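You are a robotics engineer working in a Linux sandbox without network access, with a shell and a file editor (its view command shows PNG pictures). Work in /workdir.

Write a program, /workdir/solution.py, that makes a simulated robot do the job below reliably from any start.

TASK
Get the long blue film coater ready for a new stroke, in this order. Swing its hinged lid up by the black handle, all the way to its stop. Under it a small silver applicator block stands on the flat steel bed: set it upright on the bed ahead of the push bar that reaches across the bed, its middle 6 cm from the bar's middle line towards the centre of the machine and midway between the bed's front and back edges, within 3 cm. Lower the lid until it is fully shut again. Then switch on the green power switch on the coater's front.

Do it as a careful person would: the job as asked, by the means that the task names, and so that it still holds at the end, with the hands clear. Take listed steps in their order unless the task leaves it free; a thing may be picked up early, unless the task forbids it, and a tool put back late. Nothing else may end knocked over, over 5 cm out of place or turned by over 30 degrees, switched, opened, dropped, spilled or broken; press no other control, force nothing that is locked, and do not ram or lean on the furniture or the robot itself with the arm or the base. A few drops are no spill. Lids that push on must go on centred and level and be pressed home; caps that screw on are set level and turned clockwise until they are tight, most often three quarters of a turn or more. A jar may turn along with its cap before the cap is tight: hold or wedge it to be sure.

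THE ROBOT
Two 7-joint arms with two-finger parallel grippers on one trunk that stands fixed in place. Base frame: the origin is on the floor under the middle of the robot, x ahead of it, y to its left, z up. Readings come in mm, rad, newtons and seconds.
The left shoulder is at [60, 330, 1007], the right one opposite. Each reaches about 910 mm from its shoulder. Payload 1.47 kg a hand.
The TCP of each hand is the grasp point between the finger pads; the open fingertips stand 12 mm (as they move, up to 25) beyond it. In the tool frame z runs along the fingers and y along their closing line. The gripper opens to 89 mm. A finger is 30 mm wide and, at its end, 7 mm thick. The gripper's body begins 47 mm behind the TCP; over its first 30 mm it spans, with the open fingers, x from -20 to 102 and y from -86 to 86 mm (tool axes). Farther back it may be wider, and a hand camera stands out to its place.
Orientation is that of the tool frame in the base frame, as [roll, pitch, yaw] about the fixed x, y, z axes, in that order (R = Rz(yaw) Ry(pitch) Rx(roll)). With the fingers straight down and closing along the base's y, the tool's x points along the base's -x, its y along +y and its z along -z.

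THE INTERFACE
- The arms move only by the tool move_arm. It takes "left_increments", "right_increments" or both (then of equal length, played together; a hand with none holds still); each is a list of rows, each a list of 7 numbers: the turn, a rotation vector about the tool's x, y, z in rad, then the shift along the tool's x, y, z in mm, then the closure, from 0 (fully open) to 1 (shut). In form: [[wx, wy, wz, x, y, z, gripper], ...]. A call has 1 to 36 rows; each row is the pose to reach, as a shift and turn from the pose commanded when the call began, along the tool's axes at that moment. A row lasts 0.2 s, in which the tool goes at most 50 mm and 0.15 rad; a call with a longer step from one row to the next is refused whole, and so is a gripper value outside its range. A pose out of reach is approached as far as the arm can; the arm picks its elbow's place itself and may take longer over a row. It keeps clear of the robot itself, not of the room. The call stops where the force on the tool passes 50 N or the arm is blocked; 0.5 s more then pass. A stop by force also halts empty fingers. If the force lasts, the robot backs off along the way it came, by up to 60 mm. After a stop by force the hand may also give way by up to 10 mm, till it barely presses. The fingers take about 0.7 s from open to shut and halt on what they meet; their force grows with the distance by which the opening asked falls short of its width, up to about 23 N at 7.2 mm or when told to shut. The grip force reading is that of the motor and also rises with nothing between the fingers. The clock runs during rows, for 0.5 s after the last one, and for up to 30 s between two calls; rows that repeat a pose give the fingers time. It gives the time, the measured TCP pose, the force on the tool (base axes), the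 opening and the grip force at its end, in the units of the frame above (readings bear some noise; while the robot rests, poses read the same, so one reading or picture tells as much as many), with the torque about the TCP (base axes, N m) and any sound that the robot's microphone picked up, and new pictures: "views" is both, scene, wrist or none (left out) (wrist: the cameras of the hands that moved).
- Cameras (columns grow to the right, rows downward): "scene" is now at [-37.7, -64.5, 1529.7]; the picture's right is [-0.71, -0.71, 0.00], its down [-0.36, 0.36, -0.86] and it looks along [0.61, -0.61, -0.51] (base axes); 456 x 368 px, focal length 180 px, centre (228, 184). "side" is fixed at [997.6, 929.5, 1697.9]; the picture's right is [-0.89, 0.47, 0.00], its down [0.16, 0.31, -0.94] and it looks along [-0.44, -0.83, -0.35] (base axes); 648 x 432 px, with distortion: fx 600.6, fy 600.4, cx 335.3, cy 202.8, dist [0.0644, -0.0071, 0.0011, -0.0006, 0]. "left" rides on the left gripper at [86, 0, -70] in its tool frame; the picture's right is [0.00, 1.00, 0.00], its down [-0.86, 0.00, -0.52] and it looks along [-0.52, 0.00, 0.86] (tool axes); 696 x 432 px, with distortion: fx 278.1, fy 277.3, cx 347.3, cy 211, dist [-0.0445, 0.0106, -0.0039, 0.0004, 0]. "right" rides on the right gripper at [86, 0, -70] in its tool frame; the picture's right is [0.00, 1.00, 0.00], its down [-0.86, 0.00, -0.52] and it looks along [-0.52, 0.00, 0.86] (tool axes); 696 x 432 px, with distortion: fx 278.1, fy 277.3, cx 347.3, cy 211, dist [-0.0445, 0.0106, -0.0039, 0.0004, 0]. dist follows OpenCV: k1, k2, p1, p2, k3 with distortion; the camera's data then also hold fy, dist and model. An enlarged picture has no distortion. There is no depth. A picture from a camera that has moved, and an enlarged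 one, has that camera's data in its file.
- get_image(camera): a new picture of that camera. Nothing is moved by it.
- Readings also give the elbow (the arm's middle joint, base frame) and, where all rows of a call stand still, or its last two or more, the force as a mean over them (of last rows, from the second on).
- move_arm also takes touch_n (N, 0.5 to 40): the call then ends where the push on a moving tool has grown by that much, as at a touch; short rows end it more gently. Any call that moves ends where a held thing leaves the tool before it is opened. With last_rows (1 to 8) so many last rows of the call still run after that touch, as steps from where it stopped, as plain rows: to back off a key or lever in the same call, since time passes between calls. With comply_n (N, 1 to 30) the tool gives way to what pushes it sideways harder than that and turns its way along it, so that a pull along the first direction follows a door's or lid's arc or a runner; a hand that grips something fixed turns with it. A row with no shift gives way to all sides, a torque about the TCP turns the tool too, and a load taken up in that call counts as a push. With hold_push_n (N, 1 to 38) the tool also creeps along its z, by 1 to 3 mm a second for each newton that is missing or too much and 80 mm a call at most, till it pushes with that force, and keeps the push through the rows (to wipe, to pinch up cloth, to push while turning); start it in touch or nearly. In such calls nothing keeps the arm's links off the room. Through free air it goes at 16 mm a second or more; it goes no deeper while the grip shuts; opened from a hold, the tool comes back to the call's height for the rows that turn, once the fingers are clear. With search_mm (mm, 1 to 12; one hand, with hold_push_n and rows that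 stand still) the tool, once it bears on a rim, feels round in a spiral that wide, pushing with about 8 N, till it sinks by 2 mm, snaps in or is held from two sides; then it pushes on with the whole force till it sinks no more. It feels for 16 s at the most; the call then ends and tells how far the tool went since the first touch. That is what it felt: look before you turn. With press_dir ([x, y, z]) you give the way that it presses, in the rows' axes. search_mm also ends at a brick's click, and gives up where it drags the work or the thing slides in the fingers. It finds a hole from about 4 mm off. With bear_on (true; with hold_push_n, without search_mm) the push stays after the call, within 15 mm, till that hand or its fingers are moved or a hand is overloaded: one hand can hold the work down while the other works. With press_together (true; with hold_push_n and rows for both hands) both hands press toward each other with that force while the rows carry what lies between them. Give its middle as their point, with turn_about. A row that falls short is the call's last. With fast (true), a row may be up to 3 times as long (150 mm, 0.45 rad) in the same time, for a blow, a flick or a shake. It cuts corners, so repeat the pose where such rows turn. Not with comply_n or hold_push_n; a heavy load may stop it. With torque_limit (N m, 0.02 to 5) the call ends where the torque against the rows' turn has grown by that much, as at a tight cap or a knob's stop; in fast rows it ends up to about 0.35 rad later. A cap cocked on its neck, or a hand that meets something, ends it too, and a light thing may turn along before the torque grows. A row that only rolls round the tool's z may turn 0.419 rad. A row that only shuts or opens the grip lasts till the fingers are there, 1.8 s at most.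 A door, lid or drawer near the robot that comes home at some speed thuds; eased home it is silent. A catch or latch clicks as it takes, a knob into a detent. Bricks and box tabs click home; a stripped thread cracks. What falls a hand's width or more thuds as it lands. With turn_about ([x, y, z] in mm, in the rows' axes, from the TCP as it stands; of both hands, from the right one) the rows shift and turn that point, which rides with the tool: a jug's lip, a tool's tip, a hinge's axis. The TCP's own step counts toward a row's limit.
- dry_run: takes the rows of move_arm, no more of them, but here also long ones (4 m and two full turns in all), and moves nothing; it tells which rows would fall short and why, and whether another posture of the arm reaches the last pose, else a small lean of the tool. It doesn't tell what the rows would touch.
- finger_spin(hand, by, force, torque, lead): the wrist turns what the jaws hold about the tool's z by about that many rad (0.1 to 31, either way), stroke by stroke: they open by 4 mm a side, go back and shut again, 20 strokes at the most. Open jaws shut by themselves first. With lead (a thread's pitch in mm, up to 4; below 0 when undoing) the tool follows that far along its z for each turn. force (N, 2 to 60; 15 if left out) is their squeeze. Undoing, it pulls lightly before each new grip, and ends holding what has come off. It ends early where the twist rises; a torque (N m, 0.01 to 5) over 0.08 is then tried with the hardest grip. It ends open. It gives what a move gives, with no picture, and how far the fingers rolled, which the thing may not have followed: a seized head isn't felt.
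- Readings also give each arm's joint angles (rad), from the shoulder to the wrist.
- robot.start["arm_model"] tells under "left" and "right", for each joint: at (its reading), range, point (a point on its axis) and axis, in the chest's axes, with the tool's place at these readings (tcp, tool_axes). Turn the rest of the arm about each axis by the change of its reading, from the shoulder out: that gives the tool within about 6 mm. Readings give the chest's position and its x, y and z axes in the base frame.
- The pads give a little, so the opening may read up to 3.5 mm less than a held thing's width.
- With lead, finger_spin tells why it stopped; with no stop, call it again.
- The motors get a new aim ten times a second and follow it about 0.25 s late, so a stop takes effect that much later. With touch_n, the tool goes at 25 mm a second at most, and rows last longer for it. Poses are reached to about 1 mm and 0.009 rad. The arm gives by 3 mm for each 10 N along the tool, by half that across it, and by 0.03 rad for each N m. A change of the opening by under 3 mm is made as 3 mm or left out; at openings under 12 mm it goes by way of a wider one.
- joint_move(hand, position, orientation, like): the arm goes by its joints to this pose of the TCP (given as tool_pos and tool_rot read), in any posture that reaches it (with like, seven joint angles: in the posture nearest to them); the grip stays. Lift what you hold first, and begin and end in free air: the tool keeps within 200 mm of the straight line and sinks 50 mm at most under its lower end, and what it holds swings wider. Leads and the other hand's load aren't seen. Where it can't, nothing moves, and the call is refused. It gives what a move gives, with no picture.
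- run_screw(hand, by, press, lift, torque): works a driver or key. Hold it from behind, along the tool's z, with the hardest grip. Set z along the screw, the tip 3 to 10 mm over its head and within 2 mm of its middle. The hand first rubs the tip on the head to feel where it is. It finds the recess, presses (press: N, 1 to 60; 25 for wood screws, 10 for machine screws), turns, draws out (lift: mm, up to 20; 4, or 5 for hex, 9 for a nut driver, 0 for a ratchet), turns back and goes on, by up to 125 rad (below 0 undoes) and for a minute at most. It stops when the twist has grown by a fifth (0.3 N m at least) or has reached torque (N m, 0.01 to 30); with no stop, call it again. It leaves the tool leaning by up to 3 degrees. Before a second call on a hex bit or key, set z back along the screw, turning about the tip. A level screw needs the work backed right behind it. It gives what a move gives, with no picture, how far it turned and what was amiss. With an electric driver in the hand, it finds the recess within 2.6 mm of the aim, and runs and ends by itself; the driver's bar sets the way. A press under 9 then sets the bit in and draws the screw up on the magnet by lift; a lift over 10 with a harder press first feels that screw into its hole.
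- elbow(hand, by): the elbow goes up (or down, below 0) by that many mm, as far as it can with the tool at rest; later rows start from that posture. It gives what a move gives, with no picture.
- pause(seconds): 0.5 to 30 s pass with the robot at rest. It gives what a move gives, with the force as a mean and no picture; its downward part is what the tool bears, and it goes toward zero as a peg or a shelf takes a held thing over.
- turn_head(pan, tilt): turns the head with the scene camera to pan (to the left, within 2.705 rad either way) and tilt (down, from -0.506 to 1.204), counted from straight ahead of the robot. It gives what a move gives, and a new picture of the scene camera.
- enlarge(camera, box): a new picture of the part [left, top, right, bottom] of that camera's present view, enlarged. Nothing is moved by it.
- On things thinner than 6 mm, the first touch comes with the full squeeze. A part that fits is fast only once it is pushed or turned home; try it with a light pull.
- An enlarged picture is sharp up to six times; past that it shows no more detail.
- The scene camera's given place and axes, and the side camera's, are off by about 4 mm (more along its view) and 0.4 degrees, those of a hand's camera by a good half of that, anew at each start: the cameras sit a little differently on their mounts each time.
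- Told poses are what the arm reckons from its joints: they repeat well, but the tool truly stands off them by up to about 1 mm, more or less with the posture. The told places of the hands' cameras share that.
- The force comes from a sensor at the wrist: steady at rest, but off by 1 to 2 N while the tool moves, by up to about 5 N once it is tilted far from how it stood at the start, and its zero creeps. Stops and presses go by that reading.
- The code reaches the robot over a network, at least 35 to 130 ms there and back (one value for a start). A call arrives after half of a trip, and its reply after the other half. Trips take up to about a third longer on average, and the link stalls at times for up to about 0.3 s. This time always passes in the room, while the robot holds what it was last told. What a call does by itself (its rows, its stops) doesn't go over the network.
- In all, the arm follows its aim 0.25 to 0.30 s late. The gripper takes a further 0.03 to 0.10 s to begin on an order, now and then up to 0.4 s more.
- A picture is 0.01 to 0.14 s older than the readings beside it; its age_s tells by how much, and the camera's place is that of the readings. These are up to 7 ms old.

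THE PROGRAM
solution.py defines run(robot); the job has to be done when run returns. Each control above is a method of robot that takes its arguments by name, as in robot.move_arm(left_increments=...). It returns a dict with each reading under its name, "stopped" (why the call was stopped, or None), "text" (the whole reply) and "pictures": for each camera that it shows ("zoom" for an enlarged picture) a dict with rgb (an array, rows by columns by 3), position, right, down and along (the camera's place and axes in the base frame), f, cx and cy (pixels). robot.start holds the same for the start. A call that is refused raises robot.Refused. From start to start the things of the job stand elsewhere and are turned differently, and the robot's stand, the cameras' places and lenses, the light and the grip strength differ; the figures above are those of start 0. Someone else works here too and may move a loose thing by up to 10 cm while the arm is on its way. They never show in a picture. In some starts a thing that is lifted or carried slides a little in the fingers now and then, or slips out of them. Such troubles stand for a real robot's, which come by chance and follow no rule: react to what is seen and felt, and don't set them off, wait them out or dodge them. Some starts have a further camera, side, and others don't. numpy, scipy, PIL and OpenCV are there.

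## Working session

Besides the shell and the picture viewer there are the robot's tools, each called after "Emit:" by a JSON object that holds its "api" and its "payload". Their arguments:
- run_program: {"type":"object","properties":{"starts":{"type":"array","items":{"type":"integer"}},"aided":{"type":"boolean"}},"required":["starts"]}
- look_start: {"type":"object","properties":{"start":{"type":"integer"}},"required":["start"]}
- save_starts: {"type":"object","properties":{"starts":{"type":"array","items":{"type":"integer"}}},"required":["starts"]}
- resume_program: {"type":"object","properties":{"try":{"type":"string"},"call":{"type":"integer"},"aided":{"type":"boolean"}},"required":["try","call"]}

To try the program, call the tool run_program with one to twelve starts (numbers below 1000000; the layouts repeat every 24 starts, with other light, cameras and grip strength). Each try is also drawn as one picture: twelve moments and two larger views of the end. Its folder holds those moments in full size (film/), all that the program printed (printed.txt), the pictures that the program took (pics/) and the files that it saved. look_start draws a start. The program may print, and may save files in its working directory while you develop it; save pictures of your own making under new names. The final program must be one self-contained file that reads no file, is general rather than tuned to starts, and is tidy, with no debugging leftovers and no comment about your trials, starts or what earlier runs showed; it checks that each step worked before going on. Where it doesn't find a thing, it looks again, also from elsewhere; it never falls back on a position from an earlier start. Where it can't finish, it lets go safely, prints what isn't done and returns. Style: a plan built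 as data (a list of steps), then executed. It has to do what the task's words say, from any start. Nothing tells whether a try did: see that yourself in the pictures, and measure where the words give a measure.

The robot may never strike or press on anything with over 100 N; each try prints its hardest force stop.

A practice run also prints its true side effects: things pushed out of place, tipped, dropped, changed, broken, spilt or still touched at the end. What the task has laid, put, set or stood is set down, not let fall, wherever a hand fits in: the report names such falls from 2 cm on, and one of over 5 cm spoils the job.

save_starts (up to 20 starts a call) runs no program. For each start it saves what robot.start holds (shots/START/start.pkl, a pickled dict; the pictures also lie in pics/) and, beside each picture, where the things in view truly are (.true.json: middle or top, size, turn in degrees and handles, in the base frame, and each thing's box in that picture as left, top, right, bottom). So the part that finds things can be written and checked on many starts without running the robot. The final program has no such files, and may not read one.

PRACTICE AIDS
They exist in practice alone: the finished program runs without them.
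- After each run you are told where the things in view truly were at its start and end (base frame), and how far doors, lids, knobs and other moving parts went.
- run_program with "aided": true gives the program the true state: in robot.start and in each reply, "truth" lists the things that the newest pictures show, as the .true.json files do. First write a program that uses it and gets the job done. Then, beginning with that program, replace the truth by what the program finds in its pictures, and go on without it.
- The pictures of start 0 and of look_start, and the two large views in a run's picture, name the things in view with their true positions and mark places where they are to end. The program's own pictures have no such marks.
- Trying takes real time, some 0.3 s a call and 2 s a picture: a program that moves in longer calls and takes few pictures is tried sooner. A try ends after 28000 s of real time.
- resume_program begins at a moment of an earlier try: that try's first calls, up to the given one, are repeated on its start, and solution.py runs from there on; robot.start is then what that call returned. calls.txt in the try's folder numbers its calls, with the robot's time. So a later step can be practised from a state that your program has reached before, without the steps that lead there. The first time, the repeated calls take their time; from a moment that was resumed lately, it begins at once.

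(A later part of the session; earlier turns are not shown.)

```bash
cd /workdir && cat dev/part1.py
```

```text
"""Gets the film coater ready for a stroke: lid up, applicator to the push bar, lid down, power on.

Places are in the coater's own frame unless said otherwise: the origin is the middle of the shut
lid's handle, X runs to the right of someone facing the front, Y into the machine and Z up.
Lengths are in mm, angles in degrees, forces in N.
"""
import collections
import itertools

import cv2
import numpy as np
from scipy.optimize import least_squares
from scipy.spatial.transform import Rotation

X, Y, Z = np.eye(3)

# The coater's build.
MACHINE_CENTRE_X = -17.0
PANEL_Y = -30.0
DISPLAY = np.array([-19.0, -37.0, -184.0])
DIGITS = np.array([-19.0, -32.0, -173.5])
ROCKER = np.array([-237.5, -39.0, -200.0])
HINGE = np.array([0.0, 364.0, -7.0])
LID_STOP = 75.0
HANDLE_RADIUS = 10.8
BED_Z, BED_LEFT, BED_RIGHT, BED_FRONT, BED_BACK = -62.0, -488.0, 455.0, 51.0, 330.0
BAR_BOTTOM, BAR_WIDTH, CARRIAGE_TOP, CARRIAGE_Y = -45.0, 20.0, -19.0, 305.0
BLOCK_WIDTH, BLOCK_LENGTH, BLOCK_WALL, BLOCK_TOP = 50.0, 100.0, 6.0, -22.0
KNOB_Y, KNOB_TOP = 47.0, -3.0

# The hand's build, in its tool frame.
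FULL_OPENING, WRIST_LENGTH = 88.7, 247.0
FINGERTIP_EDGE = np.array([-15.0, 0.0, 25.0])
CAMERA_PLACE = np.array([86.0, 0.0, -70.0])
CAMERA_AXES = np.array([[0.0, 1.0, 0.0], [-0.857, 0.0, -0.516], [-0.516, 0.0, 0.857]]).T
MOUNT_SPREAD = np.array([2.5, 2.5, 5.0, 0.25, 0.25, 0.25])

MAX_ROWS = 36


# ---------------------------------------------------------------- geometry

def turn(axis, degrees):
    return Rotation.from_rotvec(axis * np.radians(degrees)).as_matrix()


def to_base(place, points):
    """Coater-frame points in the base frame; place is the coater's (x, y, z, yaw) there."""
    return np.asarray(points, float) @ turn(Z, place[3]).T + place[:3]


def from_base(place, points):
    return (np.asarray(points, float) - place[:3]) @ turn(Z, place[3])


def with_lid(points, angle):
    """Where points of the shut lid are once it is raised by angle."""
    return (np.asarray(points, float) - HINGE) @ turn(X, -angle).T + HINGE


def grid(*axes):
    return np.stack(np.meshgrid(*axes, indexing="ij"), axis=-1).reshape(-1, len(axes))


def spread(half, step):
    return np.arange(-half, half + step / 2, step)


# ---------------------------------------------------------------- pictures

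def sample(image, pixels):
    """Image values at sub-pixel places (..., 2); NaN outside the picture."""
    flat = pixels.reshape(-1, 2).astype(np.float32)
    padded = np.resize(flat, (len(flat) // 1000 + 1, 1000, 2))
    values = cv2.remap(image, padded, None, cv2.INTER_LINEAR, borderValue=np.nan)
    return values.ravel()[:len(flat)].reshape(pixels.shape[:-1])


class View:
    """One picture with its camera. Given the hand's opening, pixels behind its fingers are NaN."""

    def __init__(self, picture, opening=None):
        self.picture = picture
        self.position = np.asarray(picture["position"], float)
        self.axes = np.column_stack([picture["right"], picture["down"], picture["along"]])
        rgb = picture["rgb"].astype(np.float32)
        if opening is not None:
            rgb[self.finger_mask(opening)] = np.nan
        red, green, blue = rgb.transpose(2, 0, 1)
        self.grey = rgb.mean(axis=2)
        self.light = np.log(self.grey + 12)
        self.blue = np.maximum(blue - np.maximum(red, green), 0)
        self.is_blue = np.clip((self.blue / (blue + 15) - 0.15) / 0.2, 0, 1)
        self.is_black = (1 - self.is_blue) * np.clip((110 - self.grey) / 50, 0, 1)
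        self.is_green = np.clip((green - np.maximum(red, blue)) / (green + 15) / 0.2, 0, 1)

    def pixels(self, local):
        """Pixels of points given in the camera's own frame."""
        camera = self.picture
        k1, k2, p1, p2, _ = camera.get("dist", np.zeros(5))
        depth = np.maximum(local[..., 2], 1e-3)
        x, y = np.clip(local[..., 0] / depth, -2, 2), np.clip(local[..., 1] / depth, -2, 2)
        r = x * x + y * y
        gain = 1 + k1 * r + k2 * r * r
        column = (x * gain + 2 * p1 * x * y + p2 * (r + 2 * x * x)) * camera["f"] + camera["cx"]
        row = (y * gain + p1 * (r + 2 * y * y) + 2 * p2 * x * y) * camera.get("fy", camera["f"]) + camera["cy"]
        return np.stack([column, row], axis=-1)

    def project(self, points, mount=(0, 0, 0, 0, 0, 0)):
        """Pixels of base-frame points; mount is the camera's shift and turn off its told place."""
        twist = Rotation.from_rotvec(np.radians(mount[3:])).as_matrix()
        return self.pixels(((points - self.position) @ self.axes - mount[:3]) @ twist)

    def finger_mask(self, opening):
        def box(xs, ys, zs):
            return list(itertools.product(xs, ys, zs))

        half, tip = opening / 2, 26 - 13 * (opening / FULL_OPENING) ** 2
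        parts = [box((-16, 16), (half - 1, half + 8), (-25, tip)),
                 box((-16, 16), (half - 1, half + 13), (-30, tip - 14)),
                 box((-16, 18), (half, half + 20), (-22,)) + box((-16, 18), (0.6 * half, half + 50), (-55,))]
        mask = np.zeros(self.picture["rgb"].shape[:2], np.uint8)
        for part, side in itertools.product(parts, (1, -1)):
            local = (np.array(part) * (1, side, 1) - CAMERA_PLACE) @ CAMERA_AXES
            cv2.fillConvexPoly(mask, cv2.convexHull(self.pixels(local).astype(np.int32)), 1)
        mask[-26:] = 1
        return cv2.dilate(mask, np.ones((11, 11), np.uint8)) > 0


# ---------------------------------------------------------------- the coater's outlines

def edge(start, end, count, blue, section=((0, 0, 0),)):
    """Samples of an outline that has blue paint on one side. Each holds eight points of the part's
    cross-section (the outermost in a picture makes the outline), its direction and its blue side."""
    start, end = np.array(start, float), np.array(end, float)
    points = np.linspace(start, end, count)[:, None] + np.resize(np.array(section, float), (8, 3))
    directions = np.array([(end - start) / np.linalg.norm(end - start), blue])
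    return np.concatenate([points, np.broadcast_to(directions, (count, 2, 3))], axis=1)


def plate(left, right, low, high, proud, count):
    """The outline of a dark box that stands proud of the front panel."""
    section = [(0, 0, 0), (0, -proud, 0)]
    return np.concatenate([
        edge((left + 5, PANEL_Y, low), (right - 5, PANEL_Y, low), count, -Z, section),
        edge((left + 5, PANEL_Y, high), (right - 5, PANEL_Y, high), count, Z, section),
        edge((left, PANEL_Y, low + 5), (left, PANEL_Y, high - 5), count, -X, section),
        edge((right, PANEL_Y, low + 5), (right, PANEL_Y, high - 5), count, X, section)])


HALF_RING = HANDLE_RADIUS * np.array([(0, np.cos(a), np.sin(a)) for a in np.linspace(0, np.pi, 8)])
PANEL_EDGES = np.concatenate([
    plate(-99.8, 61.4, -237.3, -131.2, 7.0, 12),
    plate(-187.6, -131.1, -229.1, -172.2, 5.3, 6),
    plate(-250.4, -226.0, -214.2, -183.4, 5.6, 3),
    edge((-520, PANEL_Y, -267.2), (480, PANEL_Y, -267.2), 40, Z)])
HANDLE_EDGES = np.concatenate([
    edge((-45, 0, 0), (45, 0, 0), 10, Z, HALF_RING),
    edge((-45, 0, 0), (45, 0, 0), 10, -Z, -HALF_RING)])
SEAM_EDGES = np.concatenate([
    edge((-460, 37.3, -52.6), (-100, 37.3, -52.6), 18, Z),
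    edge((100, 37.3, -52.6), (400, 37.3, -52.6), 15, Z),
    edge((-460, 35.7, -101.9), (400, 35.7, -101.9), 40, -Y)])
FRONT_EDGES = np.concatenate([PANEL_EDGES, SEAM_EDGES, HANDLE_EDGES])
END_EDGES = np.concatenate([
    edge((-602, PANEL_Y, -250), (-602, PANEL_Y, -120), 8, X),
    edge((566, PANEL_Y, -250), (566, PANEL_Y, -120), 8, -X)])
BED_EDGES = np.concatenate([
    edge((-470, BED_BACK, BED_Z), (430, BED_BACK, BED_Z), 40, Y),
    edge((BED_LEFT, 80, BED_Z), (BED_LEFT, 320, BED_Z), 20, -X),
    edge((BED_RIGHT, 80, BED_Z), (BED_RIGHT, 320, BED_Z), 20, X)])


def contrast(view, edges, places, gap):
    """For each place of the coater: how much bluer the picture is on the blue side of its edges."""
    middle, blue = edges[:, :8].mean(axis=1), edges[:, 9]
    points = np.stack([middle + gap * blue, middle - gap * blue])
    image = cv2.GaussianBlur(view.is_blue, (0, 0), 1.0)
    scores = []
    for chunk in np.array_split(places, len(places) // 1000 + 1):
        turns = Rotation.from_euler("z", chunk[:, 3:], degrees=True).as_matrix()
        moved = points[:, None] @ turns.transpose(0, 2, 1) + chunk[:, None, :3]
        on_blue, off_blue = sample(image, view.project(moved))
        scores.append(np.nan_to_num(on_blue - off_blue).mean(axis=1))
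    return np.concatenate(scores)


def climb(view, edges, place, levels):
    """Betters a place by ever finer grids; a level is (mm a step, degrees a step, steps each way, gap)."""
    for step, swing, count, gap in levels:
        shifts = spread(count * step, step)
        places = place + grid(shifts, shifts, shifts, spread(count * swing, swing))
        scores = contrast(view, edges, places, gap)
        place = places[scores.argmax()]
    return place, scores.max()


def search_coater(view):
    """The coater's rough place from a head picture and how well it fits. Every dark spot amid blue
    is tried as its display, at a range of distances and turns."""
    amid_blue = cv2.blur(view.is_blue, (45, 45)) > 0.3
    dark = (cv2.blur(view.is_blue, (5, 5)) < 0.3) & (cv2.blur(view.grey, (5, 5)) < 110)
    rows, columns = 4 * np.array(np.nonzero((amid_blue & dark)[::4, ::4]))
    if len(rows) == 0:
        return None, 0.0
    camera = view.picture
    rays = np.column_stack([columns - camera["cx"], rows - camera["cy"], np.full(len(rows), camera["f"])])
    rays = rays @ view.axes.T / np.linalg.norm(rays, axis=1, keepdims=True)
    spots = (view.position + rays[:, None] * np.geomspace(600, 1400, 18)[:, None]).reshape(-1, 3)
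    spots = spots[(spots[:, 2] > 650) & (spots[:, 2] < 1150)]
    if len(spots) == 0:
        return None, 0.0
    facing = np.degrees(np.arctan2(spots[:, 1], spots[:, 0])) - 90
    yaws = (facing[:, None] + spread(48, 4)).reshape(-1, 1)
    origins = np.repeat(spots, len(yaws) // len(spots), axis=0) - Rotation.from_euler("z", yaws, degrees=True).apply(DISPLAY)
    places = np.column_stack([origins, yaws])
    edges = np.concatenate([FRONT_EDGES, END_EDGES])
    best = places[np.argsort(-contrast(view, edges[::3], places, 16))[:8]]
    levels = [(12, 1.5, 2, 14), (6, 0.8, 2, 10), (3, 0.4, 2, 8)]
    return max((climb(view, edges, place, levels) for place in best), key=lambda found: found[1])


def outline(view, edges, place, mount):
    """Where the edges should show: pixels, and unit normals that point to the blue side."""
    middle = edges[:, :8].mean(axis=1, keepdims=True)
    points = np.concatenate([edges[:, :8], middle, middle + edges[:, 8:]], axis=1)
    pixels = view.project(to_base(place, points), mount)
    along, blue = pixels[:, 9] - pixels[:, 8], pixels[:, 10] - pixels[:, 8]
    normal = along[:, ::-1] * (1, -1) / (np.linalg.norm(along, axis=1, keepdims=True) + 1e-9)
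    normal *= np.sign((normal * blue).sum(axis=1, keepdims=True))
    outermost = np.einsum("nki,ni->nk", pixels[:, :8], normal).argmax(axis=1)
    return pixels[np.arange(len(edges)), outermost], normal


def trace(view, edges, place, mount, reach):
    """The edges found within reach pixels, the pixels where they show, and how many are in sight."""
    pixels, normal = outline(view, edges, place, mount)
    steps = spread(reach + 2, 0.5)
    lines = pixels[:, None] + steps[:, None] * normal[:, None]
    along = (normal[:, ::-1] * (1, -1))[:, None]
    profile = np.mean([sample(view.blue, lines + k * along) for k in (-1.5, 0, 1.5)], axis=0)
    in_sight = np.isfinite(profile).all(axis=1)
    profile = np.nan_to_num(profile)
    rise = profile[:, 6:] - profile[:, :-6]
    rows, peak = np.arange(len(edges)), rise[:, 1:-1].argmax(axis=1) + 1
    before, top, after = (rise[rows, peak + k] for k in (-1, 0, 1))
    found = in_sight & (top > 10) & (top > 0.4 * profile[rows, peak + 6]) & (top >= np.maximum(before, after))
    offset = steps[peak + 3] + 0.25 * (after - before) / np.maximum(2 * top - before - after, 1e-6)
    return edges[found], (pixels + offset[:, None] * normal)[found], in_sight.sum()


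def misfit(view, edges, seen, place, mount):
    pixels, normal = outline(view, edges, place, mount)
    return ((seen - pixels) * normal).sum(axis=1)


class Coater:
    """The coater's place in the base frame. It is fitted to all hand-camera views so far, along with
    the way that camera really sits on its mount."""

    def __init__(self, place):
        self.place = np.array(place, float)
        self.mount = np.zeros(6)
        self.sightings = []

    def solve(self, sightings, guess):
        def residuals(x):
            errors = np.concatenate([misfit(*sighting, x[:4], x[4:]) for sighting in sightings])
            robust = 0.4 * np.sign(errors) * np.sqrt(np.log1p((errors / 0.7) ** 2))
            return np.concatenate([robust, x[4:] / MOUNT_SPREAD, (x[:4] - guess[:4]) / 100])

        return least_squares(residuals, guess, x_scale=np.r_[3, 3, 3, 0.3, MOUNT_SPREAD], max_nfev=25).x

    def fit(self, view, edges):
        """Takes a view into the fit if most of its edges are where they should be; tells whether it did."""
        x = np.concatenate([self.place, self.mount])
        if not self.sightings:
            x[:4], _ = climb(view, edges, self.place, [(14, 2, 4, 14), (6, 0.8, 2, 9), (3, 0.4, 2, 6)])
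        for reach in (9, 5, 2.5):
            found, seen, in_sight = trace(view, edges, x[:4], x[4:], reach)
            if len(found) < 20:
                return False
            x = self.solve(self.sightings + [(view, found, seen)], x)
        good = np.abs(misfit(view, found, seen, x[:4], x[4:])) < 1.5
        if good.sum() < max(20, 0.6 * in_sight):
            return False
        self.sightings.append((view, found[good], seen[good]))
        self.place, self.mount = x[:4], x[4:]
        return True

    def read(self, view, image, points):
        """An image's values at coater-frame points."""
        return sample(image, view.project(to_base(self.place, points), self.mount))
```

```bash
cd /workdir && cat dev/part2.py
```

```text
# ---------------------------------------------------------------- finding its parts

def find_lid(coater, view):
    """The lid's angle, from its black handle against the blue paint; None if that does not show."""
    angles = np.arange(-3, LID_STOP + 6, 0.1)
    scores = []
    for angle in angles:
        points, directions = with_lid(HANDLE_EDGES[:, :8], angle), HANDLE_EDGES[:, 8:] @ turn(X, -angle).T
        pixels, normal = outline(view, np.concatenate([points, directions], axis=1), coater.place, coater.mount)
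        gap = 0.15 * np.linalg.norm(pixels[:10] - pixels[10:], axis=1).mean()
        inside, outside = pixels - gap * normal, pixels + gap * normal
        black = sample(view.is_black, inside) - sample(view.is_black, outside)
        blue = sample(view.is_blue, outside) - sample(view.is_blue, inside)
        scores.append(np.nan_to_num(black + 0.5 * blue).mean() / 1.5)
    scores = np.convolve(scores, np.hanning(11) / 5, "same")
    find_lid.scores = angles, scores
    return angles[scores.argmax()] if scores.max() > 0.45 else None


def rim_probes(count):
    """Pairs of points round the applicator: one on its bright rim, one in the shade inside it."""
    x, y, gaps = BLOCK_WIDTH / 2 - BLOCK_WALL, BLOCK_LENGTH / 2 - BLOCK_WALL, (2.7, -2.7)
    side = [[(x + gap, at, BLOCK_TOP) for gap in gaps] for at in np.linspace(-38, 38, 3 * count)]
    end = [[(sign * at, y + gap, BLOCK_TOP) for gap in gaps] for at in np.linspace(7, 15, count) for sign in (1, -1)]
    half = np.concatenate([side, end])
    return np.concatenate([half, half * (-1, -1, 1)])


def knob_probes():
    """Pairs of points round the applicator's two knobs: one on the bright top, one beside it."""
    return np.array([[(radius * np.cos(angle), y + radius * np.sin(angle), KNOB_TOP) for radius in (3.3, 6.7)]
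                     for y in (KNOB_Y, -KNOB_Y) for angle in np.radians(np.arange(0, 360, 30))])


def search_block(coater, view):
    """The few (x, y, yaw) on the bed that look most like the applicator's rim, to some mm."""
    cell, margin = 2.0, 28
    xs, ys = np.arange(BED_LEFT - 30, BED_RIGHT + 30, cell), np.arange(BED_FRONT - 40, BED_BACK + 40, cell)
    light = coater.read(view, view.light, grid(xs, ys, [BLOCK_TOP])).reshape(len(xs), len(ys))

    def shifted(point):
        i, j = np.rint(point[:2] / cell).astype(int) + margin
        return light[i:i + len(xs) - 2 * margin, j:j + len(ys) - 2 * margin]

    candidates = []
    for yaw in np.arange(-90, 90, 5.0):
        probes = rim_probes(2) @ turn(Z, yaw).T
        votes = sum(np.nan_to_num(np.clip(shifted(rim) - shifted(shade), -0.4, 0.4)) for rim, shade in probes)
        for _ in range(3):
            i, j = np.unravel_index(votes.argmax(), votes.shape)
            candidates.append((votes[i, j], xs[i + margin], ys[j + margin], yaw))
            votes[max(i - 6, 0):i + 7, max(j - 6, 0):j + 7] = -np.inf
    return np.array(sorted(candidates)[-10:])[:, 1:]


def find_block(coater, view):
    """The applicator's (x, y, yaw) where it stands upright on the bed; None if it does not show."""
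    poses = (search_block(coater, view)[:, None] + grid(spread(5, 1), spread(8, 1), spread(4.5, 1.5))).reshape(-1, 3)
    probes = np.concatenate([rim_probes(4), knob_probes()]).reshape(-1, 3)
    turns = Rotation.from_euler("z", poses[:, 2:], degrees=True).as_matrix()
    light = coater.read(view, view.light, probes @ turns.transpose(0, 2, 1) + (poses * (1, 1, 0))[:, None])
    scores = np.nan_to_num(np.tanh(2.5 * (light[:, 0::2] - light[:, 1::2])), nan=0.3).mean(axis=1)
    find_block.dbg = poses[scores.argmax()], scores.max(), scores[np.linalg.norm(poses[:, :2] - poses[scores.argmax(), :2], axis=1) > 25].max(initial=0)
    return poses[scores.argmax()] if scores.max() > 0.52 else None


def find_bar(coater, view):
    """The X of the push bar's middle line, from the lower edge of its shaded side, which faces the
    camera, and from the black carriage at its far end; None if it does not show."""
    xs = np.arange(BED_LEFT + 30, BED_RIGHT - 30, 0.5)
    toward = np.sign(from_base(coater.place, view.position)[0] - xs)

    def light(offset, ys, z):
        points = np.stack(np.broadcast_arrays((xs + toward * offset)[:, None], ys, z), axis=-1)
        return coater.read(view, view.light, points)

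    ys = np.arange(100, 290, 5.0)
    side = light(BAR_WIDTH / 2 + 2, ys, BAR_BOTTOM) - light(BAR_WIDTH / 2 - 2, ys, BAR_BOTTOM)
    ys = CARRIAGE_Y + spread(4, 2)
    carriage = (light(-25, ys, CARRIAGE_TOP) - light(0, ys, CARRIAGE_TOP)).mean(axis=1)
    scores = np.nan_to_num(np.tanh(2 * side)).mean(axis=1) * (carriage > 0.3)
    find_bar.dbg = xs[scores.argmax()], scores.max(), carriage[scores.argmax()], scores[abs(xs - xs[scores.argmax()]) > 8].max()
    return xs[scores.argmax()] if scores.max() > 0.6 else None


def find_rocker(coater, view):
    """The middle of the green rocker on the front panel; None if it does not show."""
    points = ROCKER + grid(spread(30, 1), [0], spread(30, 1))
    green = coater.read(view, view.is_green, points) > 0.5
    find_rocker.dbg = green.sum()
    return points[green].mean(axis=0) if 200 < green.sum() < 900 else None


def display_is_lit(coater, view):
    """Whether white digits show on the dark display."""
    grey = coater.read(view, view.grey, DIGITS + grid(spread(50, 1), [0], spread(8, 1)))
    dark, bright = np.nan_to_num(np.nanpercentile(grey, [15, 95]))
    display_is_lit.dbg = dark, bright
    return bright > dark + 70
```

```bash
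cd /workdir && cat dev/part3.py
```

```text
# ---------------------------------------------------------------- the arm

class Setback(Exception):
    """Something went otherwise than planned; the step may be tried again."""


def pointing(pitch, roll=0.0, yaw=0.0):
    """Tool axes that point into the machine, pitch below level. With no roll the camera is on top."""
    return turn(Z, yaw) @ turn(X, -pitch) @ np.column_stack([Z, X, Y]) @ turn(Z, roll)


def rotation_between(axes, other):
    return Rotation.from_matrix(axes.T @ other).as_rotvec()


class Linkage:
    """An arm's joints, in the base frame."""

    def __init__(self, start, side):
        model, chest = start["arm_model"][side], np.array(start["chest position"])
        self.rest, self.limits = np.array(model["at"]), np.array(model["range"])
        self.axes = np.array(model["axis"]) / np.linalg.norm(model["axis"], axis=1, keepdims=True)
        self.points = chest + model["point"]
        self.tcp, self.tool_axes = chest + model["tcp"], np.array(model["tool_axes"]).T
        self.shoulder = self.points[0]

    def forward(self, angles):
        """The TCP, the tool's axes, and each joint's point and axis."""
        twist, shift, points, axes = np.eye(3), np.zeros(3), [], []
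        turns = Rotation.from_rotvec(self.axes * (angles - self.rest)[:, None]).as_matrix()
        for point, axis, joint in zip(self.points, self.axes, turns):
            points.append(twist @ point + shift)
            axes.append(twist @ axis)
            twist, shift = twist @ joint, shift + twist @ (point - joint @ point)
        return twist @ self.tcp + shift, twist @ self.tool_axes, np.array(points), np.array(axes)

    def posture(self, position, tool_axes):
        """Joint angles for a pose with the elbow up and the wrist not flipped; None if out of reach."""
        low, high = self.limits.T.copy()
        low[2], high[2], low[5] = 0, 0, 0.05
        to_wrist = position - WRIST_LENGTH * tool_axes[:, 2] - self.shoulder
        azimuth = self.axes[0, 2] * np.arctan2(to_wrist[1], to_wrist[0])
        solutions = []
        for roll in (-2, 0, 2):
            angles = np.array([azimuth, -0.4, 0, 2.0, 0, 1.2, roll])
            for _ in range(60):
                tcp, reached, points, axes = self.forward(angles)
                error = np.r_[(position - tcp) / 300, reached @ rotation_between(reached, tool_axes)]
                if np.linalg.norm(error) < 1e-3:
                    solutions.append(angles)
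                    break
                jacobian = np.vstack([np.cross(axes, tcp - points).T / 300, axes.T]) * (low < high)
                change = jacobian.T @ np.linalg.solve(jacobian @ jacobian.T + 1e-3 * np.eye(6), error)
                angles = np.clip(angles + change * 0.3 / max(0.3, np.abs(change).max()), low, high)
        return min(solutions, key=lambda angles: np.abs(angles).sum(), default=None)


class Arm:
    """The arm nearest to the coater. A pose is (TCP, tool axes) in the coater's frame."""

    def __init__(self, robot, coater):
        self.robot, self.coater, self.reply = robot, coater, robot.start
        linkages = {side: Linkage(robot.start, side) for side in ("left", "right")}
        self.side = min(linkages, key=lambda side: np.linalg.norm(linkages[side].shoulder - coater.place[:3]))
        self.linkage = linkages[self.side]
        self.closure = 0.0

    def reading(self, name):
        return np.array(self.reply[f"{self.side}_{name}"], float)

    @property
    def pose(self):
        axes = Rotation.from_euler("xyz", self.reading("tool_rot")).as_matrix()
        return from_base(self.coater.place, self.reading("tool_pos")), turn(Z, -self.coater.place[3]) @ axes

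    def in_base(self, pose):
        return to_base(self.coater.place, pose[0]), turn(Z, self.coater.place[3]) @ pose[1]

    def reaches(self, pose):
        return self.linkage.posture(*self.in_base(pose)) is not None

    def holds(self, width):
        return self.closure == 1 and abs(self.reading("width") - width) < 4.5

    def look(self):
        picture = self.robot.get_image(camera=self.side)["pictures"][self.side]
        return View(picture, self.reading("width"))

    def follow(self, poses, opening=None, **options):
        """Plays one row for each pose; tells whether all ran without a stop."""
        if opening is not None:
            self.closure = float(np.clip(1 - opening / FULL_OPENING, 0, 1))
        origin, axes = self.pose
        for first in range(0, len(poses), MAX_ROWS):
            part = poses[first:first + MAX_ROWS]
            rows = [[*rotation_between(axes, turned), *(position - origin) @ axes, self.closure]
                    for position, turned in part]
            increments = {f"{self.side}_increments": np.array(rows).tolist()}
            self.reply = self.robot.move_arm(**increments, views="none", **options)
            if self.reply["stopped"]:
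                return False
            origin, axes = part[-1]
        return True

    def path(self, poses, step):
        """Straight lines from where the tool is through the poses, in rows of at most step."""
        rows = []
        for (start, axes), (end, end_axes) in zip([self.pose, *poses], poses):
            swing = rotation_between(axes, end_axes)
            count = int(np.ceil(max(np.linalg.norm(end - start) / step, np.linalg.norm(swing) / 0.12, 1)))
            rows += [(start + (end - start) * share, axes @ Rotation.from_rotvec(swing * share).as_matrix())
                     for share in np.arange(1, count + 1) / count]
        return rows

    def move(self, *poses, opening=None, step=40.0, **options):
        """Moves through poses, and makes sure that the tool got there."""
        if not self.follow(self.path(poses, step), opening, **options):
            raise Setback(f"the hand was stopped on its way ({self.reply['stopped']})")
        if np.linalg.norm(self.pose[0] - poses[-1][0]) > 8:
            raise Setback("the hand fell short of its aim")

    def feel(self, poses, force, step):
        """Moves slowly through poses until the tool meets that force; tells whether it did."""
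        return not self.follow(self.path(poses, step), touch_n=force)

    def set_fingers(self, opening):
        self.follow([self.pose] * 2, opening)

    def load(self):
        """The downward force on the tool at rest."""
        self.follow([self.pose] * 3)
        return -self.reading("ft_force")[2]

    def swing_to(self, pose):
        """Goes to a pose by the joints, ending with the elbow up."""
        position, axes = self.in_base(pose)
        angles = self.linkage.posture(position, axes)
        if angles is None:
            raise Setback("the coater is out of reach")
        self.reply = self.robot.joint_move(hand=self.side, position=position.tolist(), like=angles.tolist(),
                                           orientation=Rotation.from_matrix(axes).as_euler("xyz").tolist())
        if self.reply["stopped"]:
            raise Setback(f"the arm was stopped on its way ({self.reply['stopped']})")

    def raise_elbow(self):
        """Brings a drifted elbow back up, if the tool stays near its place meanwhile."""
        now, wanted = self.reading("joint angles"), self.linkage.posture(*self.in_base(self.pose))
        if wanted is None or np.abs(wanted - now).max() < 0.3:
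            return
        way = np.array([self.linkage.forward(angles)[0] for angles in np.linspace(now, wanted, 9)])
        if np.linalg.norm(way - way[0], axis=1).max() < 50:
            self.swing_to(self.pose)


# ---------------------------------------------------------------- the job

# Places in free air: the TCP, the tool's pitch, and the side of the hand that the camera is on.
ABOVE_FRONT = ((0, -150, 197), 80, "below")
HIGH_FRONT = ((0, -150, 137), 80, "below")
FRONT = ((0, -130, 60), 60, "below")
FRONT_LEFT = ((-80, -140, 90), 70, "below")
FRONT_RIGHT = ((80, -140, 90), 70, "below")
BY_SHUT_LID = ((0, -100, 60), 35, "beside")
BY_OPEN_LID = ((0, 110, 300), 30, "beside")
OVER_BED = ((-100, 70, 170), 35, "top")
OVER_BED_LEFT = ((-200, 120, 100), 45, "top")
OVER_BED_LOW = ((-150, 80, 90), 40, "top")
OVER_BED_RIGHT = ((80, 90, 140), 40, "top")

HEAD_PANS, HEAD_TILT = (0.0, -0.8, 0.8, -1.6, 1.6, -2.4, 2.4), 0.55
HANDLE_PITCH, STAND_OFF = 22.0, 70.0
GRASPS = ((58.0, 0.0), (50.0, -16.0), (42.0, -20.0))  # pitch, and shift along the block to clear its knob
GRASP_Z, CARRY_HEIGHT, HOVER_HEIGHT = -27.0, 14.0, 60.0
AHEAD_OF_BAR, SET_WITHIN = 60.0, 12.0


def handle_at(angle):
    return with_lid((0, 0, 0), angle)


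def lid_angle_at(position):
    """The lid's angle with its handle at that place."""
    arm, shut = position - HINGE, -HINGE
    return np.degrees(np.arctan2(arm[2], -arm[1]) - np.arctan2(shut[2], -shut[1]))


def withdrawn(pose):
    """A downward pose, drawn back along the fingers until they clear the applicator."""
    position, axes = pose
    return position + HOVER_HEIGHT * axes[:, 2] / axes[2, 2], axes


def eased(start, end):
    """Lid angles from start to end, in steps that are short near both."""
    angles = [start]
    while abs(end - angles[-1]) > 0.5:
        step = np.clip(0.25 * min(abs(angles[-1] - start), abs(end - angles[-1])), 0.5, 2.5)
        angles.append(angles[-1] + step * np.sign(end - start))
    return angles + [end]


class Job:
    """The actions and checks that the plan is made of. Each action lets go before it ends."""

    def __init__(self, robot):
        self.robot = robot
        self.coater = self.arm = self.bar = None
        self.head_views = self.look_around()
        self.facing = 0.0  # the lid angle at which the hand last stood before the handle
        self.rocker_aims = itertools.cycle((5.5, 8.0, 3.5))

    def axes(self, pitch, camera):
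        return pointing(pitch, {"top": 0, "below": 180, "beside": 90 if self.arm.side == "left" else -90}[camera])

    def pose_at(self, station):
        position, pitch, camera = station
        return np.array(position, float), self.axes(pitch, camera)

    def travel(self, route):
        for station in route:
            self.arm.move(self.pose_at(station))
        if route:
            self.arm.raise_elbow()

    def look_from(self, station, edges):
        self.arm.move(self.pose_at(station), opening=FULL_OPENING)
        view = self.arm.look()
        self.coater.fit(view, edges)
        return view

    # ---- the coater

    def look_around(self):
        yield self.robot.start["pictures"]["scene"]
        for pan in HEAD_PANS:
            yield self.robot.turn_head(pan=pan, tilt=HEAD_TILT)["pictures"]["scene"]

    def locate_coater(self):
        searches = (search_coater(View(picture)) for picture in self.head_views)
        place = next((place for place, score in searches if score > 0.4), None)
        if place is None:
            raise Setback("the coater is not in sight")
        self.coater = Coater(place)
        self.arm = self.arm or Arm(self.robot, self.coater)
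        self.arm.coater = self.coater
        above = self.pose_at(ABOVE_FRONT)
        position, axes = self.arm.pose
        self.arm.move((np.r_[position[:2], max(position[2], above[0][2])], axes))
        self.arm.swing_to(above)
        for station in (HIGH_FRONT, FRONT, FRONT_LEFT, FRONT_RIGHT):
            self.look_from(station, FRONT_EDGES)
            if self.coater_is_located():
                return

    def coater_is_located(self):
        return len(self.coater.sightings) >= 2

    # ---- the lid

    def on_handle(self, angle):
        return handle_at(angle), self.axes(HANDLE_PITCH, "beside")

    def around_handle(self, angle, back=0.0):
        """The pose of the open fingers round the handle, or that far before it. The higher the lid,
        the more they keep up, clear of its face."""
        position, axes = self.on_handle(angle)
        return position + 4 * angle / LID_STOP * (turn(X, -HANDLE_PITCH) @ Z) - back * axes[:, 2], axes

    @staticmethod
    def handle_opening(angle):
        return np.interp(angle, (0, LID_STOP), (53, 37))

    def face_handle(self, angle):
        """Moves along the lid's arc, clear of it, to stand before the handle's place at that angle."""
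        angles = np.linspace(self.facing, angle, int(abs(angle - self.facing) / 10) + 2)
        self.arm.move(*(self.around_handle(at, STAND_OFF) for at in angles), opening=self.handle_opening(angle))
        self.facing = angle

    def see_lid_from(self, angle):
        self.face_handle(angle)
        view = self.arm.look()
        found = find_lid(self.coater, view)
        if found is not None and found < 1 and self.coater.fit(view, FRONT_EDGES):
            found = find_lid(self.coater, view)
        return None if found is None else float(np.clip(found, 0, LID_STOP))

    def see_lid(self):
        """The lid's angle, read from right before its handle. That is sought where it was last,
        then along its arc."""
        for angle in sorted([self.facing, *np.linspace(0, LID_STOP, 5)], key=lambda at: abs(at - self.facing)):
            found = self.see_lid_from(angle)
            if found is not None and abs(found - angle) > 3:
                found = self.see_lid_from(found)
            if found is not None:
                return found
        raise Setback("the lid's handle is not in sight")

    def swing_lid(self, end, feel_from, feel_to, force):
        """Takes the handle, swings the lid to feel_from and feels on for its end."""
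        arm, start = self.arm, self.see_lid()
        self.face_handle(start)
        try:
            arm.move(self.around_handle(start), step=15, touch_n=10)
            arm.move(self.on_handle(start), opening=0)
            arm.set_fingers(0)
            if not arm.holds(2 * HANDLE_RADIUS):
                raise Setback("the fingers missed the handle")
            swung = arm.follow([self.on_handle(angle) for angle in eased(start, feel_from)])
            if not swung or not arm.holds(2 * HANDLE_RADIUS):
                raise Setback("the lid did not follow the hand")
            met = arm.feel([self.on_handle(angle) for angle in np.linspace(feel_from, feel_to, 25)], force, 5)
            if not met or abs(lid_angle_at(arm.pose[0]) - end) > 2:
                raise Setback("the lid did not come to its end")
        finally:
            self.release_handle(start)

    def release_handle(self, start):
        """Lets go of the handle. A lid held part way is first eased back to where it was taken."""
        arm, angle = self.arm, lid_angle_at(self.arm.pose[0])
        if arm.holds(2 * HANDLE_RADIUS) and 2 < angle < LID_STOP - 2:
            arm.follow([self.on_handle(at) for at in eased(angle, start)])
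            angle = lid_angle_at(arm.pose[0])
        self.facing = float(np.clip(angle, 0, LID_STOP))
        if arm.closure == 1:
            arm.follow([self.around_handle(self.facing)] * 2, self.handle_opening(self.facing))
        arm.move(self.around_handle(self.facing, STAND_OFF), step=15)

    def open_lid(self):
        self.swing_lid(LID_STOP, feel_from=LID_STOP - 3, feel_to=LID_STOP + 3, force=12)

    def shut_lid(self):
        self.swing_lid(0, feel_from=0, feel_to=-3, force=6)

    def lid_is_open(self):
        return self.see_lid() > LID_STOP - 1.5

    def lid_is_shut(self):
        return self.see_lid() < 0.8

    # ---- the applicator

    @property
    def goal(self):
        """Where the applicator belongs: (x, y, yaw), with its long side along the bar."""
        x = self.bar + AHEAD_OF_BAR * np.sign(MACHINE_CENTRE_X - self.bar)
        return np.array([x, (BED_FRONT + BED_BACK) / 2, 0])

    def survey_bed(self):
        """Finds the push bar and the applicator, whose pose it gives."""
        for station in (OVER_BED, OVER_BED_LEFT, OVER_BED_LOW, OVER_BED_RIGHT):
            view = self.look_from(station, BED_EDGES)
            bar, block = find_bar(self.coater, view), find_block(self.coater, view)
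            self.bar = self.bar if bar is None else bar
            if self.bar is not None and block is not None:
                return block
        raise Setback("the applicator or the push bar is not in sight")

    @staticmethod
    def on_block(block, grasp, height=0.0):
        pitch, shift = grasp
        position = np.array([block[0], block[1], GRASP_Z + height]) + shift * (turn(Z, block[2]) @ Y)
        return position, pointing(pitch, yaw=block[2])

    def choose_grasp(self, block):
        """The steepest grasp with which the arm reaches both the applicator and its goal."""
        for grasp in GRASPS:
            if all(self.arm.reaches(self.on_block(pose, grasp, CARRY_HEIGHT + 5)) for pose in (block, self.goal)):
                return grasp
        raise Setback("the applicator is out of reach")

    def block_opening(self, x):
        """As wide as the fingers can stand round the applicator without meeting the bar."""
        return np.clip(2 * (abs(x - self.bar) - BAR_WIDTH / 2 - 17), BLOCK_WIDTH + 8, BLOCK_WIDTH + 24)

    def hover_over_block(self):
        """Follows the applicator until it shows right under the fingers; gives its pose and the grasp."""
        block = None
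        for _ in range(6):
            if block is None:
                block = self.survey_bed()
                self.arm.move(self.pose_at(OVER_BED_LEFT))
            grasp = self.choose_grasp(block)
            self.arm.move(withdrawn(self.on_block(block, grasp)), opening=self.block_opening(block[0]))
            seen = find_block(self.coater, self.arm.look())
            if seen is None:
                self.arm.move(self.pose_at(OVER_BED_LEFT))
            else:
                seen[2] -= 180 * np.round((seen[2] - block[2]) / 180)
                if np.all(np.abs(seen - block) < (3.5, 5, 5)):
                    return seen, grasp
            block = seen
        raise Setback("the applicator does not show under the fingers")

    def set_applicator(self):
        arm = self.arm
        block, grasp = self.hover_over_block()
        try:
            arm.move(self.on_block(block, grasp), step=5, touch_n=6)
            empty = arm.load()
            arm.set_fingers(0)
            if not arm.holds(BLOCK_WIDTH):
                raise Setback("the fingers missed the applicator")
            arm.move(self.on_block(block, grasp, CARRY_HEIGHT), step=4)
            if arm.load() < empty + 2 or not arm.holds(BLOCK_WIDTH):
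                raise Setback("the applicator did not come up")
            arm.move(self.on_block(self.goal, grasp, CARRY_HEIGHT), step=10, touch_n=8)
            if not arm.holds(BLOCK_WIDTH):
                raise Setback("the applicator slipped")
        finally:
            self.release_block()

    def release_block(self):
        """Sets down what the fingers hold, opens them and withdraws."""
        arm = self.arm
        position, axes = arm.pose
        if arm.holds(BLOCK_WIDTH):
            arm.feel([(np.r_[position[:2], GRASP_Z - 6], axes)], force=5, step=1.5)
        if arm.closure == 1:
            arm.set_fingers(self.block_opening(position[0]))
        arm.move(withdrawn(arm.pose), step=15)
        arm.move(self.pose_at(OVER_BED_LEFT))

    def applicator_is_set(self):
        miss = self.survey_bed() - self.goal
        print(f"The applicator stands {np.linalg.norm(miss[:2]):.0f} mm from its place.")
        return np.linalg.norm(miss[:2]) < SET_WITHIN and abs(miss[2]) < 15

    # ---- the power switch

    def press_switch(self):
        """Presses the rocker's upper, "on" end with the edge of the shut fingertips. Where the switch
        is right before the shoulder, the hand leans away to leave the elbow room."""
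        arm = self.arm
        aside = ROCKER[0] - from_base(self.coater.place, arm.linkage.shoulder)[0]
        axes = turn(Y, np.copysign(55, aside) if abs(aside) < 200 else 0) @ self.axes(58, "below")

        def tip_at(point, out, up=0.0):
            return point - out * Y + up * Z - axes @ FINGERTIP_EDGE, axes

        above, before = tip_at(ROCKER, 60, 208), tip_at(ROCKER, 50, 48)
        arm.move(above, opening=FULL_OPENING)
        try:
            arm.move(before)
            view = arm.look()
            self.coater.fit(view, PANEL_EDGES)
            rocker = find_rocker(self.coater, view)
            if rocker is None:
                raise Setback("the green switch is not in sight")
            aim = rocker + next(self.rocker_aims) * Z
            arm.move(tip_at(aim, 13), opening=0)
            arm.set_fingers(0)
            arm.feel([tip_at(aim, -15)], force=7, step=1)
            arm.move(tip_at(aim, 20))
        finally:
            arm.move(before, above, self.pose_at(FRONT), opening=FULL_OPENING)

    def power_is_on(self):
        return any(display_is_lit(self.coater, self.look_from(station, FRONT_EDGES))
                   for station in (FRONT, FRONT_RIGHT))


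# ---------------------------------------------------------------- the plan

Step = collections.namedtuple("Step", "name route action check tries")

PLAN = [
    Step("locate the coater", (), Job.locate_coater, Job.coater_is_located, 3),
    Step("swing the lid up to its stop", (BY_SHUT_LID,), Job.open_lid, Job.lid_is_open, 4),
    Step("set the applicator ahead of the push bar", (BY_OPEN_LID, OVER_BED), Job.set_applicator,
         Job.applicator_is_set, 12),
    Step("lower the lid until it is shut", (OVER_BED, BY_OPEN_LID), Job.shut_lid, Job.lid_is_shut, 4),
    Step("switch on the power", (BY_SHUT_LID, FRONT), Job.press_switch, Job.power_is_on, 4),
]


def perform(job, step):
    """Goes to a step's place of work and tries it until its check passes; tells whether it did."""
    route = step.route
    for _ in range(step.tries):
        try:
            job.travel(route)
            route = ()
            step.action(job)
            if step.check(job):
                return True
            print(f"Could not yet {step.name}: the check failed.")
        except (Setback, job.robot.Refused) as setback:
            print(f"Could not yet {step.name}: {setback}.")
    return False


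def run(robot):
    job = Job(robot)
    for index, step in enumerate(PLAN):
        if not perform(job, step):
            print("Not done: " + "; ".join(left.name for left in PLAN[index:]) + ".")
            return
        print(f"Done: {step.name}.")
```

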